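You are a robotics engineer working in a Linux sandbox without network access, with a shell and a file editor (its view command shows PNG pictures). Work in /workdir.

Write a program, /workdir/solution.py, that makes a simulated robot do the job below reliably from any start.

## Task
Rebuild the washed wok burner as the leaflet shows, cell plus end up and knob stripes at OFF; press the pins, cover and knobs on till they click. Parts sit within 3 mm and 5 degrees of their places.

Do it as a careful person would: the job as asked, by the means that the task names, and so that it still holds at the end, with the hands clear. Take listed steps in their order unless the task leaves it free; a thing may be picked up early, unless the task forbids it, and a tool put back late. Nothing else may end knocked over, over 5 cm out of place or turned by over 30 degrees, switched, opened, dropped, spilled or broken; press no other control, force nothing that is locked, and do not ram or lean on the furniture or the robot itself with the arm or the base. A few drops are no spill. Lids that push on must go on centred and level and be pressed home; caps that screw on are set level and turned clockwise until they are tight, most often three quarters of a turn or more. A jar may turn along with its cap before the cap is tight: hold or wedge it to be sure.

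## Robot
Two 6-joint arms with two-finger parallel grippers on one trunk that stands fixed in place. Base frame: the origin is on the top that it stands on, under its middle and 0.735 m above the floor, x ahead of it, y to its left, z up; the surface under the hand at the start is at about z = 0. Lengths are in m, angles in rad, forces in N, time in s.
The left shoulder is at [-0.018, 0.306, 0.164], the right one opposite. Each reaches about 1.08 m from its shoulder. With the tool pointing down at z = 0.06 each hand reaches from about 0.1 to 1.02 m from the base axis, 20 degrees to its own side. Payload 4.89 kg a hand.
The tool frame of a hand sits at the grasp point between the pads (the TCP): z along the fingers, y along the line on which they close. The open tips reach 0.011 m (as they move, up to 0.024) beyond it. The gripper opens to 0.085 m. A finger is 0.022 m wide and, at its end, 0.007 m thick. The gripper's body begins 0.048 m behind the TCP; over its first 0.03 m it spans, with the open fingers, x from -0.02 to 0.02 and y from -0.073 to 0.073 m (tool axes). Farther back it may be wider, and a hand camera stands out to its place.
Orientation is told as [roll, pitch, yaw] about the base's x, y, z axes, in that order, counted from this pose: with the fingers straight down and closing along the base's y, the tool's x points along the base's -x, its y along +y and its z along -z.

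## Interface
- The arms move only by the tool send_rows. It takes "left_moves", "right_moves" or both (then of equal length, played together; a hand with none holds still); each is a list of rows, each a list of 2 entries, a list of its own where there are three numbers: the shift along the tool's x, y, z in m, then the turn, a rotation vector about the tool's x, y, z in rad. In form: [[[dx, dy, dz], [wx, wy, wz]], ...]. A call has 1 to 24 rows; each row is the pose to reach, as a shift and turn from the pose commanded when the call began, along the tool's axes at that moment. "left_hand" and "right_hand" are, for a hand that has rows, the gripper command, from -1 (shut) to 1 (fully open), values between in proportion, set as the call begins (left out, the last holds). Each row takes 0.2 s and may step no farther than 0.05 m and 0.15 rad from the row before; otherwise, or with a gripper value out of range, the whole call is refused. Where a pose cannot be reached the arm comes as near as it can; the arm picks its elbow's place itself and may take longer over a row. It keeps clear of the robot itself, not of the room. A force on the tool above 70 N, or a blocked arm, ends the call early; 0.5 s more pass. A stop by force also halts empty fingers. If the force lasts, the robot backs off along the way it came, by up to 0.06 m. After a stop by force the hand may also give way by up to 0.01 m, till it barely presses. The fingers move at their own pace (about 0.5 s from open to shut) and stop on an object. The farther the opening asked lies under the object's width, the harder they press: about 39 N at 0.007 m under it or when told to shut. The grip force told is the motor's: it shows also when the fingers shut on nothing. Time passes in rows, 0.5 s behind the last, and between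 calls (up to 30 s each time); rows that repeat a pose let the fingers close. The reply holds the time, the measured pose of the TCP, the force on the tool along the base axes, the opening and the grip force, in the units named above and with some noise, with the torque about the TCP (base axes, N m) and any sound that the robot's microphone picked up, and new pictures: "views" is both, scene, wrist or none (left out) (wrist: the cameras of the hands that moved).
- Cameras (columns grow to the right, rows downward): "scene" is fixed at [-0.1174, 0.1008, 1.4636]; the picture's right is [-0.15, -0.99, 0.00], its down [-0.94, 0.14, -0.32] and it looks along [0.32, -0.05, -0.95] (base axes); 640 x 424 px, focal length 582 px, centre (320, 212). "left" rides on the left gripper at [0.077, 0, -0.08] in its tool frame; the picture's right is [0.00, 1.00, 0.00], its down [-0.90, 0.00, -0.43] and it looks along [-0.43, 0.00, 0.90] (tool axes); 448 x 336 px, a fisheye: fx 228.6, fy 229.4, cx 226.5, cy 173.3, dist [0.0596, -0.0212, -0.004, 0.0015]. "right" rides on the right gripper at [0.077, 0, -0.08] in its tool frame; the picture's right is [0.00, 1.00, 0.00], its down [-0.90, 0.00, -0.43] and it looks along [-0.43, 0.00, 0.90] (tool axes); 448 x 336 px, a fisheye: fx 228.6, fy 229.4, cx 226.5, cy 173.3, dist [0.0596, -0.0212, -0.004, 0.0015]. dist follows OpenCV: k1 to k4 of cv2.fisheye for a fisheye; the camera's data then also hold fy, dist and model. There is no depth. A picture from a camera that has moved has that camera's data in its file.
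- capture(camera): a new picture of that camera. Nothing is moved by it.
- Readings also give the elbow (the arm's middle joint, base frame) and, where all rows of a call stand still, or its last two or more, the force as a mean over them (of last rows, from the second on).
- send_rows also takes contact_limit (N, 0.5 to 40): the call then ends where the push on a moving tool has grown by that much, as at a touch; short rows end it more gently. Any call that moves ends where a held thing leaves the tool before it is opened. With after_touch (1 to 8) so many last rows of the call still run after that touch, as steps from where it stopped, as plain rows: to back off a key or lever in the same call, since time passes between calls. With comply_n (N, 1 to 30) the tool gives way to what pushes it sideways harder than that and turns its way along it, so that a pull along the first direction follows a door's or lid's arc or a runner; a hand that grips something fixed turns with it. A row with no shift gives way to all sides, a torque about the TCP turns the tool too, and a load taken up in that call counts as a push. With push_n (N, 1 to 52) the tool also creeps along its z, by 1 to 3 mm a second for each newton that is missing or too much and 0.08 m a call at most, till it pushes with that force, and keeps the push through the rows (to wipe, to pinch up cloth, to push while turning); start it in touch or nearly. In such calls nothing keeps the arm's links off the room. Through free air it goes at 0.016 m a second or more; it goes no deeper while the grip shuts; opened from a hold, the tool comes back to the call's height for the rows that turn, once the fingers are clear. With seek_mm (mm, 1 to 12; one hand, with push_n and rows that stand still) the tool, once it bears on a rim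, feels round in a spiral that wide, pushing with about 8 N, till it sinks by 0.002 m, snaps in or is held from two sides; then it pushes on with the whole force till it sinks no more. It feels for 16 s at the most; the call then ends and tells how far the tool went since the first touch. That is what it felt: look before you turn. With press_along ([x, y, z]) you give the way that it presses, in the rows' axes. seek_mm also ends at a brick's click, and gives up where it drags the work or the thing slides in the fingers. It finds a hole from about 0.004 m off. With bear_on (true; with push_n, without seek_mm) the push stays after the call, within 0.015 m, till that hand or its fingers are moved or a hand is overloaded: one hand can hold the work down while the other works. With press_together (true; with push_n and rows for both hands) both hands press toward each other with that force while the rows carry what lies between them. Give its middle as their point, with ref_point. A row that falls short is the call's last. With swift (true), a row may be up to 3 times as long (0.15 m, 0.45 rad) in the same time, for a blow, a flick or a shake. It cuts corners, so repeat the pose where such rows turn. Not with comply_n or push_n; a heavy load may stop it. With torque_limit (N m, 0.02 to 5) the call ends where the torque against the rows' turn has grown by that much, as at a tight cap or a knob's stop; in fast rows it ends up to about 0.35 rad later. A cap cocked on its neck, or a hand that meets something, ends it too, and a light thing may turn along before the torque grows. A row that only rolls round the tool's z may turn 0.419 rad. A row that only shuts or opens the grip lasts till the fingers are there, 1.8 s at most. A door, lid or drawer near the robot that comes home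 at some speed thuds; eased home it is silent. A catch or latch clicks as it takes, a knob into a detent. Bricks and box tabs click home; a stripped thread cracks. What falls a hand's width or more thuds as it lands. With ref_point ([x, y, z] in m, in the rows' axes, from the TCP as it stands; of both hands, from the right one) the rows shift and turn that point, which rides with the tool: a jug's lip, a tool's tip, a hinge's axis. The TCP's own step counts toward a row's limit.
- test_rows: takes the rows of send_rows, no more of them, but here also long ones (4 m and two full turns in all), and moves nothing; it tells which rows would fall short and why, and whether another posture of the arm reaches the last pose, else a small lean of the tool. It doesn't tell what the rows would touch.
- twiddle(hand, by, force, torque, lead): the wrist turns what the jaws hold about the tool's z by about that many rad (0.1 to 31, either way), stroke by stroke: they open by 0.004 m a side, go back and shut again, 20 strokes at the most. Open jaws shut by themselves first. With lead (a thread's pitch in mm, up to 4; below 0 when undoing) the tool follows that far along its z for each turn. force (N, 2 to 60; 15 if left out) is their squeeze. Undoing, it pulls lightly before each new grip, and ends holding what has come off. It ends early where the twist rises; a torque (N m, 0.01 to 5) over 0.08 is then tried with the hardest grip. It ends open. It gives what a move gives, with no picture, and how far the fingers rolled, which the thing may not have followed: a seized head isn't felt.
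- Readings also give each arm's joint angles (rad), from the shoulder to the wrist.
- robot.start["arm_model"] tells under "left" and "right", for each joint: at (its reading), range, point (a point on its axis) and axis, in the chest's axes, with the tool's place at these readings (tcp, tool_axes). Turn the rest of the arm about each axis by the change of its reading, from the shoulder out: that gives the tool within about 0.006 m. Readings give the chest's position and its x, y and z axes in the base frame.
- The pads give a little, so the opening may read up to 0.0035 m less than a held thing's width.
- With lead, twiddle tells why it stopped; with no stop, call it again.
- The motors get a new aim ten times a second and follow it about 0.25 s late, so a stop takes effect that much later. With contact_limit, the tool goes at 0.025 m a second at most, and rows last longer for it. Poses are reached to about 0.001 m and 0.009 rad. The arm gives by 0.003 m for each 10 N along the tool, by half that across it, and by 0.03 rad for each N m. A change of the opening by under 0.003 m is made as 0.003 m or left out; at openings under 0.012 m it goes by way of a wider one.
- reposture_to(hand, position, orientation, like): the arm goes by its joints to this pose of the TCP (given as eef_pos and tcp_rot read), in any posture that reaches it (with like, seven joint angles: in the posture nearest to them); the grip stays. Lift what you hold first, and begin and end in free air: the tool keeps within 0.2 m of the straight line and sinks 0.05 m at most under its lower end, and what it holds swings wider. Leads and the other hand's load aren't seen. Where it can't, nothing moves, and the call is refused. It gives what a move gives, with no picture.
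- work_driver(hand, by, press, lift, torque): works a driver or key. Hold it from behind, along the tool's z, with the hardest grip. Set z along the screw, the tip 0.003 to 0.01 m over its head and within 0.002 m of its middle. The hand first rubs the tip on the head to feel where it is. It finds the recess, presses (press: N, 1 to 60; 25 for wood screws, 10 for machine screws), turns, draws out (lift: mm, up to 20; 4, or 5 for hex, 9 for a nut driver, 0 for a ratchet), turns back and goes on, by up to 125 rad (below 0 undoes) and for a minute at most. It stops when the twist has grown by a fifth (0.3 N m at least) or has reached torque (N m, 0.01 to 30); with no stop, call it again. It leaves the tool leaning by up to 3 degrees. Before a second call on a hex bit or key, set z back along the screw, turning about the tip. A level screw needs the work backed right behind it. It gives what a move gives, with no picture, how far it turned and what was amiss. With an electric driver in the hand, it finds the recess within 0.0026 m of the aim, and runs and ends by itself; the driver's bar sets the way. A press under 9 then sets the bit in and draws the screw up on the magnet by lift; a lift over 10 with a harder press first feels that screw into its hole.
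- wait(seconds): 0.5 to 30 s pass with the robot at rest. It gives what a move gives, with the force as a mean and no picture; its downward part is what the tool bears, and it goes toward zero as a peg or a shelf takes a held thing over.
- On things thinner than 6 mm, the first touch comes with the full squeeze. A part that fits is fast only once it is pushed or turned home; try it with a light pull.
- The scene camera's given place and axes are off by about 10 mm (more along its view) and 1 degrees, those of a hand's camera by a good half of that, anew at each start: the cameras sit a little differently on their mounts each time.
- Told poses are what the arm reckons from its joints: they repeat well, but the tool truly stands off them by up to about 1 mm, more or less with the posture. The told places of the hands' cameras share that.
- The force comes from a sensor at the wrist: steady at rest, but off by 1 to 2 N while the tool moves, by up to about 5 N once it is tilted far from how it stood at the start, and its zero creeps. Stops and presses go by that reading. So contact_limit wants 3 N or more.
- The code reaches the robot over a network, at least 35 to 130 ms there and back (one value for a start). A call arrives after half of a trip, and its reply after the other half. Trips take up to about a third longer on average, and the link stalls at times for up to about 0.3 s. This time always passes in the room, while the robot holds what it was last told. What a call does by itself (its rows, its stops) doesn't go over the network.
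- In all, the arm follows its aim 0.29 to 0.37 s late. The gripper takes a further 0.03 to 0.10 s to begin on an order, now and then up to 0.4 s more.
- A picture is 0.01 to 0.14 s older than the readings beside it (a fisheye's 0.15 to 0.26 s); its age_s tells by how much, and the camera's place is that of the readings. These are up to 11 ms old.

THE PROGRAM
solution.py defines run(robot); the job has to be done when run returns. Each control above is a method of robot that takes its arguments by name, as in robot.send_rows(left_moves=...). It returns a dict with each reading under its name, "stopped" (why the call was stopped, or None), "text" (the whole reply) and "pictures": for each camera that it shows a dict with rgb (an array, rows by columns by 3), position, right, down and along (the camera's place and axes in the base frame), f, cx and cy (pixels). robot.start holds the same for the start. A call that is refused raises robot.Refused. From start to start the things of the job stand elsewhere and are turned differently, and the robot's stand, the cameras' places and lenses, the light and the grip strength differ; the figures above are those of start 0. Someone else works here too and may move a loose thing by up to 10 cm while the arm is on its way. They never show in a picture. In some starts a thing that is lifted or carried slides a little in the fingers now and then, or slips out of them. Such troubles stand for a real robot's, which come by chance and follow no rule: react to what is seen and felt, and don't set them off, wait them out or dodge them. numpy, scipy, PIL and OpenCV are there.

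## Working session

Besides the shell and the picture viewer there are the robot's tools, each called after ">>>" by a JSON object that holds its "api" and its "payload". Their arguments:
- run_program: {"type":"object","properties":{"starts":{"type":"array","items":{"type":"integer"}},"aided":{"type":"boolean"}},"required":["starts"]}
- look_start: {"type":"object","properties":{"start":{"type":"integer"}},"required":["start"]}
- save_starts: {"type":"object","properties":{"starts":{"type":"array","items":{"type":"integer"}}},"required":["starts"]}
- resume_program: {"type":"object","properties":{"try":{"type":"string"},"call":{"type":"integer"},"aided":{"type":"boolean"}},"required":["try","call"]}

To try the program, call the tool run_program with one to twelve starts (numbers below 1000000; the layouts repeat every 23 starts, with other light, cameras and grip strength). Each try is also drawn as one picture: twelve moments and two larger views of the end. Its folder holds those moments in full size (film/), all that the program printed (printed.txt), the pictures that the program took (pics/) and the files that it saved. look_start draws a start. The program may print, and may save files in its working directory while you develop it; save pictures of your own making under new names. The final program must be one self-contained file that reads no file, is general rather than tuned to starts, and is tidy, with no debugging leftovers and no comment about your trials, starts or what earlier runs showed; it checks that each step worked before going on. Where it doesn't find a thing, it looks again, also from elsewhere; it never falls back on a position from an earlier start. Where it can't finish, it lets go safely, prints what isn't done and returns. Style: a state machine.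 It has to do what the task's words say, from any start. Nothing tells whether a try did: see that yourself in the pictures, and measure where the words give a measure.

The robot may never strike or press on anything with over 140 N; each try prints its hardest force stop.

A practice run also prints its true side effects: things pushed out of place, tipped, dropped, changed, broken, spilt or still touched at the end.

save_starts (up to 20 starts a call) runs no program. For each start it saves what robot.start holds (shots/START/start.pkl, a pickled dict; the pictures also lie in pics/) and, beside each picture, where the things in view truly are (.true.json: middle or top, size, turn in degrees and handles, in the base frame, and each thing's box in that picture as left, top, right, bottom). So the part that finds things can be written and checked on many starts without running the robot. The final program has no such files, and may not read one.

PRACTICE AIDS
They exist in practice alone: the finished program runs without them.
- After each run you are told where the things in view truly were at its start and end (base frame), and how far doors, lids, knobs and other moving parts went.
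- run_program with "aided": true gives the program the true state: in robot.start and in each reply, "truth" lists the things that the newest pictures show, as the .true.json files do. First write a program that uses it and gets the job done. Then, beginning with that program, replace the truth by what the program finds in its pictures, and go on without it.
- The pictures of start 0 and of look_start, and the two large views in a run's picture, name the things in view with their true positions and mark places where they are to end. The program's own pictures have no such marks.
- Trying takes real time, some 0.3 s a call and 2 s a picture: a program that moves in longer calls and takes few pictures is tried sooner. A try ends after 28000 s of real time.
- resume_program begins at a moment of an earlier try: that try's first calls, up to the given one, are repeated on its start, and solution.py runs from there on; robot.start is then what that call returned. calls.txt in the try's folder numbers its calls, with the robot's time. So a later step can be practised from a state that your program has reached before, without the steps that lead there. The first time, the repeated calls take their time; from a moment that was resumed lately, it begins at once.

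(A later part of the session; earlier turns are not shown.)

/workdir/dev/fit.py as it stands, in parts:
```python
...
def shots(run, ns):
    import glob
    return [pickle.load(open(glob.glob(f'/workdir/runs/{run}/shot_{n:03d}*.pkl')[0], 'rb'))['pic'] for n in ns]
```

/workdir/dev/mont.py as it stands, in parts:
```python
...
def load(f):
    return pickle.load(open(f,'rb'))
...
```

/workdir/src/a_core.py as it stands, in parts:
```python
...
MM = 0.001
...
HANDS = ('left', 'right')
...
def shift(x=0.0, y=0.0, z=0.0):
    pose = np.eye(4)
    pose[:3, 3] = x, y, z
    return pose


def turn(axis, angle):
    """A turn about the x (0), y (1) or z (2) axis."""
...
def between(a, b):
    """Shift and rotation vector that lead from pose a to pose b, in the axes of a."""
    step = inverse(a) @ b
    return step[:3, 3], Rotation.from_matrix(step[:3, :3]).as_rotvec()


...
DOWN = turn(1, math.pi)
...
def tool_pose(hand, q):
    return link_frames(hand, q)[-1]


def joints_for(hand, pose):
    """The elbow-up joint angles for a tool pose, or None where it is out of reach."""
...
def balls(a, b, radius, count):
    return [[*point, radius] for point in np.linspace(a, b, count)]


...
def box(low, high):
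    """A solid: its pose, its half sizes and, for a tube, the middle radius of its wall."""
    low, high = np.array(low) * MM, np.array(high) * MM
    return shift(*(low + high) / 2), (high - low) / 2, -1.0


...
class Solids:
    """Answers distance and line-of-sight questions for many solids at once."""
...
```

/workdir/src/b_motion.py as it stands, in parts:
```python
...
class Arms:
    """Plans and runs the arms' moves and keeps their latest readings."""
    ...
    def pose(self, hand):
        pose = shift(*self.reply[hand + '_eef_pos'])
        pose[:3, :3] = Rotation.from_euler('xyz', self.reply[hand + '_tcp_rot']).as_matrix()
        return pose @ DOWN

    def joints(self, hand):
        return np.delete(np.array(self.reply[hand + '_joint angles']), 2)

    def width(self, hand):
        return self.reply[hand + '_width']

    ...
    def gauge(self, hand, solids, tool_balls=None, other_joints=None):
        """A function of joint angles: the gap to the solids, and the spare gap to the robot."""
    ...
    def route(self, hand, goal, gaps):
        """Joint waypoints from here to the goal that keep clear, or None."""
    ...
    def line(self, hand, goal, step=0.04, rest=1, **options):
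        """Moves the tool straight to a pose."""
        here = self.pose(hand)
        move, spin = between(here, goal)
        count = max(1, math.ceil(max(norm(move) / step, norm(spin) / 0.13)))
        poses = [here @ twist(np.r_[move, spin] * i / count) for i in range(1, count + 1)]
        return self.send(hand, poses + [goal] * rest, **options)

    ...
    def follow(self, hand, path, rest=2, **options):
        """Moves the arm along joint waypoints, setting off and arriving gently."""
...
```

```bash
cd /workdir && cat > dev/m6.py <<'E'
import pickle
def run(robot):
    a = Arms(robot); shots = []
    B = np.vstack([a.balls(h) for h in HANDS])
    lo = min(-0.52, (B[:,1]-B[:,3]).min()); hi = max(0.565, (B[:,1]+B[:,3]).max())
    S = Solids([box((-900,-2000,-100),(2000,2000,120)), box((-900,-2000,0),(2000,lo/MM,2000)), box((-900,hi/MM,0),(2000,2000,2000)),
                box((735,-2000,0),(2000,2000,2000)), box((620,-30,0),(800,800,290))])
    def keep(h):
        if h in a.reply['pictures']:
            shots.append(dict(hand=h, pic=a.reply['pictures'][h], pose=a.pose(h), q={k:a.joints(k) for k in HANDS}, w={k:a.width(k) for k in HANDS}))
    def goq(h, q, rest=2, **kw):
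        g = a.gauge(h, S)
        if q is None or min(g(q)) < 0: print('skip', h, q if q is None else g(q)); return False
        path = a.route(h, q, g)
        if path is None: print('no route'); return False
        t0 = a.reply['t']; why = a.follow(h, path, rest=rest, **kw)
        m, s = between(a.pose(h), tool_pose(h, q))
        print(h, len(path), why, round(a.reply['t']-t0, 1), (m/MM).round(1), s.round(3))
        return True
    for h in HANDS: keep(h)
    park = np.array([0, -0.5, 1.0, 0.5, math.pi/2, 0])
    goq('right', park, 0)
    for h, sg in (('left', 1), ('right', -1)):
        views = [(0.32,0.08,0.27,0), (0.33,0.0,0.2,-1.2), (0.38,0.08,0.2,0.9), (0.52,0.1,0.24,0), (0.48,0.33,0.24,0), (0.3,0.36,0.24,0), (0.3,0.42,0.24,1.3), (0.17,0.17,0.24,0)]
        if h == 'right' and lo < -0.6: views += [(0.45, -lo-0.15, 0.24, 0.3), (0.27, -lo-0.13, 0.24, 0.8)]
        for x, y, z, yaw in views:
            if goq(h, joints_for(h, shift(x, y*sg, z) @ turn(2, yaw*sg) @ DOWN), 2):
                p0 = a.pose(h); pic = robot.capture(camera=h)['pictures'][h]
                a.reply['pictures'] = {h: pic}; keep(h)
        if h == 'left': goq(h, park, 0)
    for rest in (0, 1, 2, 3):
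        goal = shift(y=0.12*(-1)**rest) @ a.pose('right'); a.line('right', goal, rest=rest); p = a.pose('right')
        a.reply = robot.wait(seconds=0.5)
        print('rest', rest, (between(goal, p)[0]/MM).round(1), (between(goal, a.pose('right'))[0]/MM).round(1), between(goal, a.pose('right'))[1].round(3))
    pickle.dump(shots, open('shots.pkl', 'wb'))
E
cat src/a_core.py src/b_motion.py dev/m6.py > solution.py
```

```text
(no output)
```

>>> {"api": "run_program", "payload": {"starts": [2,3,5,22]}}

```text
start 2: the program ran to its end; ended at 76 s after 44 calls; force stops 0; side effects: none; picture: runs/009_start2/film.png
truly, at the start (base frame, m): wok burner case middle [0.308, -0.13, 0.05], turned -96.0 degrees; blue drip pan middle [0.415, 0.175, 0.01], turned -96.0 degrees; burner head middle [0.186, 0.143, 0.022], turned -81.0 degrees; brass flame ring middle [0.186, 0.3, 0.008], turned -24.0 degrees; brass centre burner middle [0.31, -0.363, 0.019], turned -112.0 degrees; red cell middle [0.328, -0.495, 0.039], turned -90.0 degrees; wok support arm middle [0.414, -0.344, 0.04], turned 0.0 degrees; wok support arm middle [0.414, -0.392, 0.04], turned 0.0 degrees; wok support arm middle [0.414, -0.44, 0.04], turned 0.0 degrees; wok support arm middle [0.414, -0.488, 0.04], turned 0.0 degrees; wok support arm middle [0.414, -0.536, 0.04], turned 0.0 degrees; chrome bezel middle [0.238, -0.34, 0.02], turned -90.0 degrees; chrome bezel middle [0.238, -0.412, 0.02], turned -90.0 degrees; cell cover middle [0.595, -0.555, 0.011], turned -85.0 degrees; white spark pin middle [0.298, -0.538, 0.03], turned -152.0 degrees; black gas knob middle [0.238, -0.48, 0.02], turned -55.0 degrees
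truly, at the end (base frame, m): wok burner case middle [0.308, -0.13, 0.05], turned -96.0 degrees; blue drip pan middle [0.415, 0.175, 0.01], turned -96.0 degrees; burner head middle [0.186, 0.143, 0.022], turned -81.0 degrees; brass flame ring middle [0.186, 0.3, 0.008], turned -24.0 degrees; brass centre burner middle [0.31, -0.363, 0.019], turned -112.0 degrees; red cell middle [0.328, -0.495, 0.039], turned -90.0 degrees; wok support arm middle [0.414, -0.344, 0.04], turned 0.0 degrees; wok support arm middle [0.414, -0.392, 0.04], turned 0.0 degrees; wok support arm middle [0.414, -0.44, 0.04], turned 0.0 degrees; wok support arm middle [0.414, -0.488, 0.04], turned 0.0 degrees; wok support arm middle [0.414, -0.536, 0.04], turned 0.0 degrees; chrome bezel middle [0.238, -0.34, 0.02], turned -90.0 degrees; chrome bezel middle [0.238, -0.412, 0.02], turned -90.0 degrees; cell cover middle [0.595, -0.555, 0.011], turned -85.0 degrees; white spark pin middle [0.298, -0.538, 0.03], turned -152.0 degrees; black gas knob middle [0.238, -0.48, 0.02], turned -55.0 degrees
right 2 None 4.2 [-0.1  0.3 -0.3] [-0.     0.    -0.002]
left 2 None 2.3 [-0.2 -0.1  0.2] [-0.     0.002  0.   ]
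left 2 None 3.4 [-0.2  0.5 -0.2] [-0.003 -0.003 -0.001]
left 2 None 4.8 [-0.6  0.2  0.2] [-0.005  0.     0.002]
left 2 None 3.0 [ 0.1 -0.2 -0.5] [-0.    -0.004 -0.   ]
left 2 None 2.8 [-0.1 -0.1  0.2] [ 0.002 -0.     0.   ]
left 2 None 2.6 [-0.2  0.2 -1.1] [ 0.002 -0.    -0.   ]
left 2 None 3.5 [-0.3 -0.7 -0.9] [-0.    -0.002 -0.   ]
skip left (np.float64(-0.042385528049059325), np.float64(0.11622745638575499))
left 2 None 3.7 [ 1.8 -1.9  0.7] [-0.005  0.     0.004]
right 2 None 4.2 [ 1.  -0.3  0.5] [-0.    -0.    -0.002]
right 2 None 3.4 [ 0.6 -0.3  1. ] [ 0.002 -0.002 -0.001]
right 2 None 4.8 [-0.6 -0.1 -0.8] [ 0.005 -0.005  0.003]
right 2 None 3.0 [-0.5  0.1  0.4] [-0.002  0.002  0.003]
right 2 None 2.8 [-0.3 -0.6  0.9] [0.    0.002 0.002]
right 2 None 2.6 [ 0.3 -0.6 -0.3] [0.    0.002 0.002]
right 2 None 3.6 [-0.6  0.   0.9] [-0.001 -0.002 -0.004]
right 2 None 3.6 [-0.  -0.  -0.9] [-0.004  0.002 -0.005]
right 2 None 4.4 [ 1.5 -1.1 -0.7] [ 0.007 -0.     0.007]
right 2 None 2.5 [-0.4 -1.1  0.8] [-0.009  0.003  0.001]
rest 0 [ 0.2 -0.2  0.1] [-0.  -0.3  0.1] [-0.006 -0.    -0.   ]
rest 1 [ 0.2 -0.2 -0.5] [ 0.2 -0.2 -0.5] [0. 0. 0.]
rest 2 [-0.7  0.2  0.1] [-0.7  0.2  0.1] [0. 0. 0.]
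rest 3 [ 0.7 -0.  -0.3] [ 0.6  0.1 -0.3] [0. 0. 0.]

start 3: the program ran to its end; ended at 77 s after 44 calls; force stops 0; side effects: none; picture: runs/009_start3/film.png
truly, at the start (base frame, m): wok burner case middle [0.307, -0.034, 0.05], turned 91.0 degrees; blue drip pan middle [0.409, 0.282, 0.01], turned -90.0 degrees; burner head middle [0.214, 0.189, 0.022], turned 52.0 degrees; brass flame ring middle [0.03, 0.225, 0.008], turned -177.0 degrees; brass centre burner middle [0.401, -0.332, 0.019], turned -86.0 degrees; red cell middle [0.395, -0.394, 0.039], turned -98.0 degrees; wok support arm middle [0.5, -0.256, 0.04], turned -8.0 degrees; wok support arm middle [0.494, -0.303, 0.04], turned -8.0 degrees; wok support arm middle [0.487, -0.351, 0.04], turned -8.0 degrees; wok support arm middle [0.481, -0.398, 0.04], turned -8.0 degrees; wok support arm middle [0.474, -0.446, 0.04], turned -8.0 degrees; chrome bezel middle [0.327, -0.228, 0.02], turned -98.0 degrees; chrome bezel middle [0.317, -0.299, 0.02], turned -98.0 degrees; cell cover middle [0.198, -0.458, 0.011], turned -106.0 degrees; white spark pin middle [0.563, -0.26, 0.03], turned 159.0 degrees; black gas knob middle [0.321, -0.399, 0.02], turned -31.0 degrees
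truly, at the end (base frame, m): wok burner case middle [0.307, -0.034, 0.05], turned 91.0 degrees; blue drip pan middle [0.409, 0.282, 0.01], turned -90.0 degrees; burner head middle [0.214, 0.189, 0.022], turned 52.0 degrees; brass flame ring middle [0.03, 0.225, 0.008], turned -177.0 degrees; brass centre burner middle [0.401, -0.332, 0.019], turned -86.0 degrees; red cell middle [0.395, -0.394, 0.039], turned -98.0 degrees; wok support arm middle [0.5, -0.256, 0.04], turned -8.0 degrees; wok support arm middle [0.494, -0.303, 0.04], turned -8.0 degrees; wok support arm middle [0.487, -0.351, 0.04], turned -8.0 degrees; wok support arm middle [0.481, -0.398, 0.04], turned -8.0 degrees; wok support arm middle [0.474, -0.446, 0.04], turned -8.0 degrees; chrome bezel middle [0.327, -0.228, 0.02], turned -98.0 degrees; chrome bezel middle [0.317, -0.299, 0.02], turned -98.0 degrees; cell cover middle [0.198, -0.458, 0.011], turned -106.0 degrees; white spark pin middle [0.563, -0.26, 0.03], turned 159.0 degrees; black gas knob middle [0.321, -0.399, 0.02], turned -31.0 degrees
right 2 None 3.9 [-0.2  0.6  0.1] [-0.003  0.004 -0.   ]
left 2 None 2.3 [ 0.2 -0.1  0.2] [-0.004  0.002 -0.   ]
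left 2 None 3.5 [-0.  -0.5  0.6] [-0.    -0.007  0.004]
left 2 None 4.9 [-0.1  0.6 -0.5] [-0.004 -0.002 -0.003]
left 2 None 3.0 [-0.1 -0.1  0.2] [-0.005  0.003 -0.001]
left 2 None 2.8 [-0.1 -0.1  1.4] [ 0.002 -0.004 -0.002]
left 2 None 2.7 [0.2 0.5 0. ] [-0.    -0.003  0.007]
left 2 None 3.6 [-0.2  0.1  0.4] [ 0.    -0.002 -0.005]
skip left (np.float64(-0.042385528049059325), np.float64(0.11622745638575499))
left 2 None 3.7 [-1.9  1.1 -1. ] [0.    0.009 0.005]
right 2 None 4.1 [ 0.1 -0.8  0.1] [ 0.002 -0.002 -0.   ]
right 2 None 3.5 [-0.1  0.4 -0. ] [-0.002 -0.005 -0.003]
right 2 None 4.8 [ 0.8  0.3 -0.3] [ 0.003 -0.002 -0.   ]
right 2 None 3.1 [ 0.6 -0.1  1.2] [-0.005 -0.003  0.002]
right 2 None 2.8 [-1.  1. -2.] [0.005 0.002 0.002]
right 2 None 2.4 [ 0.5 -1.6  0.4] [-0.002  0.002 -0.007]
right 2 None 3.7 [ 0.   0.3 -0.3] [ 0.003 -0.     0.005]
right 2 None 3.6 [ 0.2 -0.  -0.5] [-0.003 -0.003 -0.003]
right 2 None 4.5 [ 0.6 -0.9 -0.8] [ 0.001 -0.003  0.009]
right 2 None 2.4 [-0.2 -1.1 -0.8] [ 0.009  0.002 -0.001]
rest 0 [ 0.8 -0.1  0.3] [ 0.5 -0.2  0.4] [0. 0. 0.]
rest 1 [-0.1 -0.4 -0. ] [-0.1 -0.2 -0. ] [ 0.007 -0.002 -0.   ]
rest 2 [-0.3  0.6 -1.1] [-0.4  0.6 -1.1] [0. 0. 0.]
rest 3 [ 0.1 -0.1  0.6] [ 0.2 -0.1  0.6] [0. 0. 0.]

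start 5: the program ran to its end; ended at 74 s after 44 calls; force stops 0; side effects: none; picture: runs/009_start5/film.png
truly, at the start (base frame, m): wok burner case middle [0.353, -0.035, 0.05], turned -90.0 degrees; blue drip pan middle [0.395, 0.222, 0.01], turned -90.0 degrees; burner head middle [0.095, 0.141, 0.022], turned 119.0 degrees; brass flame ring middle [0.172, 0.315, 0.008], turned 109.0 degrees; brass centre burner middle [0.328, -0.345, 0.019], turned -90.0 degrees; red cell middle [0.328, -0.395, 0.039], turned -90.0 degrees; wok support arm middle [0.414, -0.244, 0.04], turned 0.0 degrees; wok support arm middle [0.414, -0.292, 0.04], turned 0.0 degrees; wok support arm middle [0.414, -0.34, 0.04], turned 0.0 degrees; wok support arm middle [0.414, -0.388, 0.04], turned 0.0 degrees; wok support arm middle [0.414, -0.436, 0.04], turned 0.0 degrees; chrome bezel middle [0.238, -0.24, 0.02], turned -90.0 degrees; chrome bezel middle [0.238, -0.312, 0.02], turned -90.0 degrees; cell cover middle [0.305, -0.219, 0.019], turned 151.0 degrees; white spark pin middle [0.477, -0.379, 0.03], turned 0.0 degrees; black gas knob middle [0.238, -0.38, 0.02], turned -55.0 degrees
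truly, at the end (base frame, m): wok burner case middle [0.353, -0.035, 0.05], turned -90.0 degrees; blue drip pan middle [0.395, 0.222, 0.01], turned -90.0 degrees; burner head middle [0.095, 0.141, 0.022], turned 119.0 degrees; brass flame ring middle [0.172, 0.315, 0.008], turned 109.0 degrees; brass centre burner middle [0.328, -0.345, 0.019], turned -90.0 degrees; red cell middle [0.328, -0.395, 0.039], turned -90.0 degrees; wok support arm middle [0.414, -0.244, 0.04], turned 0.0 degrees; wok support arm middle [0.414, -0.292, 0.04], turned 0.0 degrees; wok support arm middle [0.414, -0.34, 0.04], turned 0.0 degrees; wok support arm middle [0.414, -0.388, 0.04], turned 0.0 degrees; wok support arm middle [0.414, -0.436, 0.04], turned 0.0 degrees; chrome bezel middle [0.238, -0.24, 0.02], turned -90.0 degrees; chrome bezel middle [0.238, -0.312, 0.02], turned -90.0 degrees; cell cover middle [0.305, -0.219, 0.019], turned 151.0 degrees; white spark pin middle [0.477, -0.379, 0.03], turned 0.0 degrees; black gas knob middle [0.238, -0.38, 0.02], turned -55.0 degrees
right 2 None 3.9 [-0.2  0.5 -0.5] [0.    0.002 0.   ]
left 2 None 2.9 [ 0.4  0.1 -0.4] [-0. -0.  0.]
left 2 None 3.3 [-0.8  0.   0.4] [ 0.004 -0.001  0.004]
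left 2 None 4.7 [-0.7  0.3 -1. ] [-0.003 -0.007 -0.004]
left 2 None 3.0 [0.  0.5 0.8] [ 0.005 -0.002 -0.004]
left 2 None 2.7 [ 0.   1.  -0.3] [-0.002 -0.    -0.003]
left 2 None 2.5 [ 0.4  0.6 -0.1] [ 0.002 -0.     0.005]
left 2 None 3.5 [-0.1  0.2 -0.1] [-0.005 -0.004 -0.003]
skip left (np.float64(-0.042385528049059325), np.float64(0.11624637363621645))
left 2 None 3.6 [ 1.1  0.6 -0.2] [0.005 0.002 0.005]
right 2 None 4.1 [ 0.5 -0.7  1.1] [ 0. -0.  0.]
right 2 None 3.3 [ 0.5  0.1 -0.2] [-0.002  0.005 -0.001]
right 2 None 4.8 [ 0.7 -0.3 -0.1] [ 0.    -0.     0.001]
right 2 None 2.9 [-0.6 -0.6 -0.6] [-0.002 -0.004  0.002]
right 2 None 2.7 [-0.9 -0.1  0.8] [-0.     0.003 -0.005]
right 2 None 2.3 [0.4 0.7 0.1] [-0.002  0.     0.003]
right 2 None 3.7 [ 0.   0.3 -0.1] [-0.002 -0.004  0.   ]
right 2 None 3.5 [ 0.5  0.2 -0.8] [-0.002 -0.002  0.   ]
right 2 None 4.3 [-0.8  0.5  0.6] [ 0.    -0.002  0.   ]
right 2 None 2.3 [-0.3 -0.7 -0.9] [ 0.    -0.     0.002]
rest 0 [-0.2 -0.5  0.5] [-0.5 -0.5  0.5] [-0.     0.    -0.001]
rest 1 [0.6 0.2 0.1] [0.7 0.4 0.1] [0. 0. 0.]
rest 2 [-0.4  0.3 -0.1] [-0.4  0.3 -0.1] [0. 0. 0.]
rest 3 [ 0.3 -0.6 -0.2] [ 0.3 -0.6 -0.2] [0. 0. 0.]

start 22: the program ran to its end; ended at 80 s after 44 calls; force stops 0; side effects: none; picture: runs/009_start22/film.png
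truly, at the start (base frame, m): wok burner case middle [0.307, -0.118, 0.05], turned -90.0 degrees; blue drip pan middle [0.419, 0.142, 0.01], turned 178.0 degrees; burner head middle [0.215, 0.086, 0.022], turned -87.0 degrees; brass flame ring middle [0.111, 0.22, 0.008], turned -6.0 degrees; brass centre burner middle [0.328, -0.445, 0.019], turned -90.0 degrees; red cell middle [0.328, -0.495, 0.039], turned -90.0 degrees; wok support arm middle [0.414, -0.344, 0.04], turned 0.0 degrees; wok support arm middle [0.414, -0.392, 0.04], turned 0.0 degrees; wok support arm middle [0.414, -0.44, 0.04], turned 0.0 degrees; wok support arm middle [0.414, -0.488, 0.04], turned 0.0 degrees; wok support arm middle [0.414, -0.536, 0.04], turned 0.0 degrees; chrome bezel middle [0.238, -0.34, 0.02], turned -90.0 degrees; chrome bezel middle [0.238, -0.412, 0.02], turned -90.0 degrees; cell cover middle [0.379, -0.644, 0.011], turned -123.0 degrees; white spark pin middle [0.45, -0.313, 0.019], turned -78.0 degrees; black gas knob middle [0.254, -0.479, 0.02], turned -39.0 degrees
truly, at the end (base frame, m): wok burner case middle [0.307, -0.118, 0.05], turned -90.0 degrees; blue drip pan middle [0.419, 0.142, 0.01], turned 178.0 degrees; burner head middle [0.215, 0.086, 0.022], turned -87.0 degrees; brass flame ring middle [0.111, 0.22, 0.008], turned -6.0 degrees; brass centre burner middle [0.328, -0.445, 0.019], turned -90.0 degrees; red cell middle [0.328, -0.495, 0.039], turned -90.0 degrees; wok support arm middle [0.414, -0.344, 0.04], turned 0.0 degrees; wok support arm middle [0.414, -0.392, 0.04], turned 0.0 degrees; wok support arm middle [0.414, -0.44, 0.04], turned 0.0 degrees; wok support arm middle [0.414, -0.488, 0.04], turned 0.0 degrees; wok support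 arm middle [0.414, -0.536, 0.04], turned 0.0 degrees; chrome bezel middle [0.238, -0.34, 0.02], turned -90.0 degrees; chrome bezel middle [0.238, -0.412, 0.02], turned -90.0 degrees; cell cover middle [0.379, -0.644, 0.011], turned -123.0 degrees; black gas knob middle [0.254, -0.479, 0.02], turned -39.0 degrees; copper flame sensor middle [0.521, -0.385, 0.022], turned -104.0 degrees
right 2 None 4.2 [-0.5  0.8 -0.2] [0. 0. 0.]
left 2 None 2.8 [-0.2 -0.4  0.5] [-0. -0.  0.]
left 2 None 3.5 [ 0.4  0.1 -0.3] [0.003 0.002 0.006]
left 2 None 5.0 [ 0.7 -0.3  0.4] [-0.002 -0.005 -0.002]
left 2 None 3.1 [-0.1  0.2 -0.1] [ 0.002 -0.005 -0.   ]
left 2 None 2.9 [0.  0.  1.2] [-0.     0.007 -0.002]
left 2 None 2.7 [-0.5  0.2 -0.4] [-0.002 -0.005 -0.002]
left 2 None 3.7 [-0.2  0.3  0.7] [-0.002  0.002  0.002]
skip left (np.float64(-0.042385528049059325), np.float64(0.11626532443385049))
left 2 None 4.0 [-0.7  0.3 -1.2] [0.004 0.004 0.   ]
right 2 None 4.2 [ 0.1 -1.1  0.6] [ 0.    -0.002  0.   ]
right 2 None 3.5 [ 0.9 -0.1  0.1] [-0.     0.002 -0.003]
right 2 None 5.0 [0.  0.3 0.7] [ 0.005 -0.     0.006]
right 2 None 3.1 [ 0.8 -0.   0. ] [ 0.    -0.005 -0.007]
right 2 None 2.9 [0.5 0.3 1.3] [-0.002  0.004  0.003]
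right 2 None 2.7 [-0.2 -0.4 -0.4] [-0.002  0.004  0.003]
right 2 None 3.7 [-0.3  0.6 -0.8] [-0.003 -0.002 -0.004]
right 2 None 3.8 [ 0.7 -0.1 -0.2] [ 0.004  0.    -0.002]
right 2 None 4.5 [ 0.  -0.3  1. ] [-0.002  0.002  0.003]
right 2 None 2.5 [-1.1 -1.3 -0.6] [ 0.    -0.    -0.001]
rest 0 [-0.2 -0.6 -0.2] [-0.4 -0.6 -0.1] [0. 0. 0.]
rest 1 [ 0.4  0.6 -0.4] [ 0.5  0.6 -0.4] [0. 0. 0.]
rest 2 [ 0.1 -0.5  0.1] [-0.  -0.6  0.1] [0. 0. 0.]
rest 3 [-0.3  0.4 -0.4] [-0.3  0.4 -0.5] [0. 0. 0.]
```

```bash
cd /workdir
cat > dev/mont2.py <<'E'
import sys, pickle, cv2, numpy as np
f, out, cols, sc = sys.argv[1], sys.argv[2], int(sys.argv[3]), float(sys.argv[4])
S = pickle.load(open(f,'rb')); ns = [int(n) for n in sys.argv[5:]] or range(len(S)); ims=[]
for n in ns:
    im=S[n]['pic']['rgb'][:,:,::-1]
    im=cv2.resize(cv2.rotate(im,cv2.ROTATE_180),None,fx=sc,fy=sc,interpolation=cv2.INTER_CUBIC)
    cv2.putText(im,str(n),(5,20),0,0.7,(0,255,255),2); ims.append(im)
while len(ims)%cols: ims.append(np.zeros_like(ims[0]))
cv2.imwrite(out,np.vstack([np.hstack(ims[i:i+cols]) for i in range(0,len(ims),cols)]))
E
python3 dev/mont2.py runs/009_start22/shots.pkl pics/a.png 4 1; python3 dev/mont2.py runs/009_start3/shots.pkl pics/b.png 4 1
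```

```text
(no output)
```

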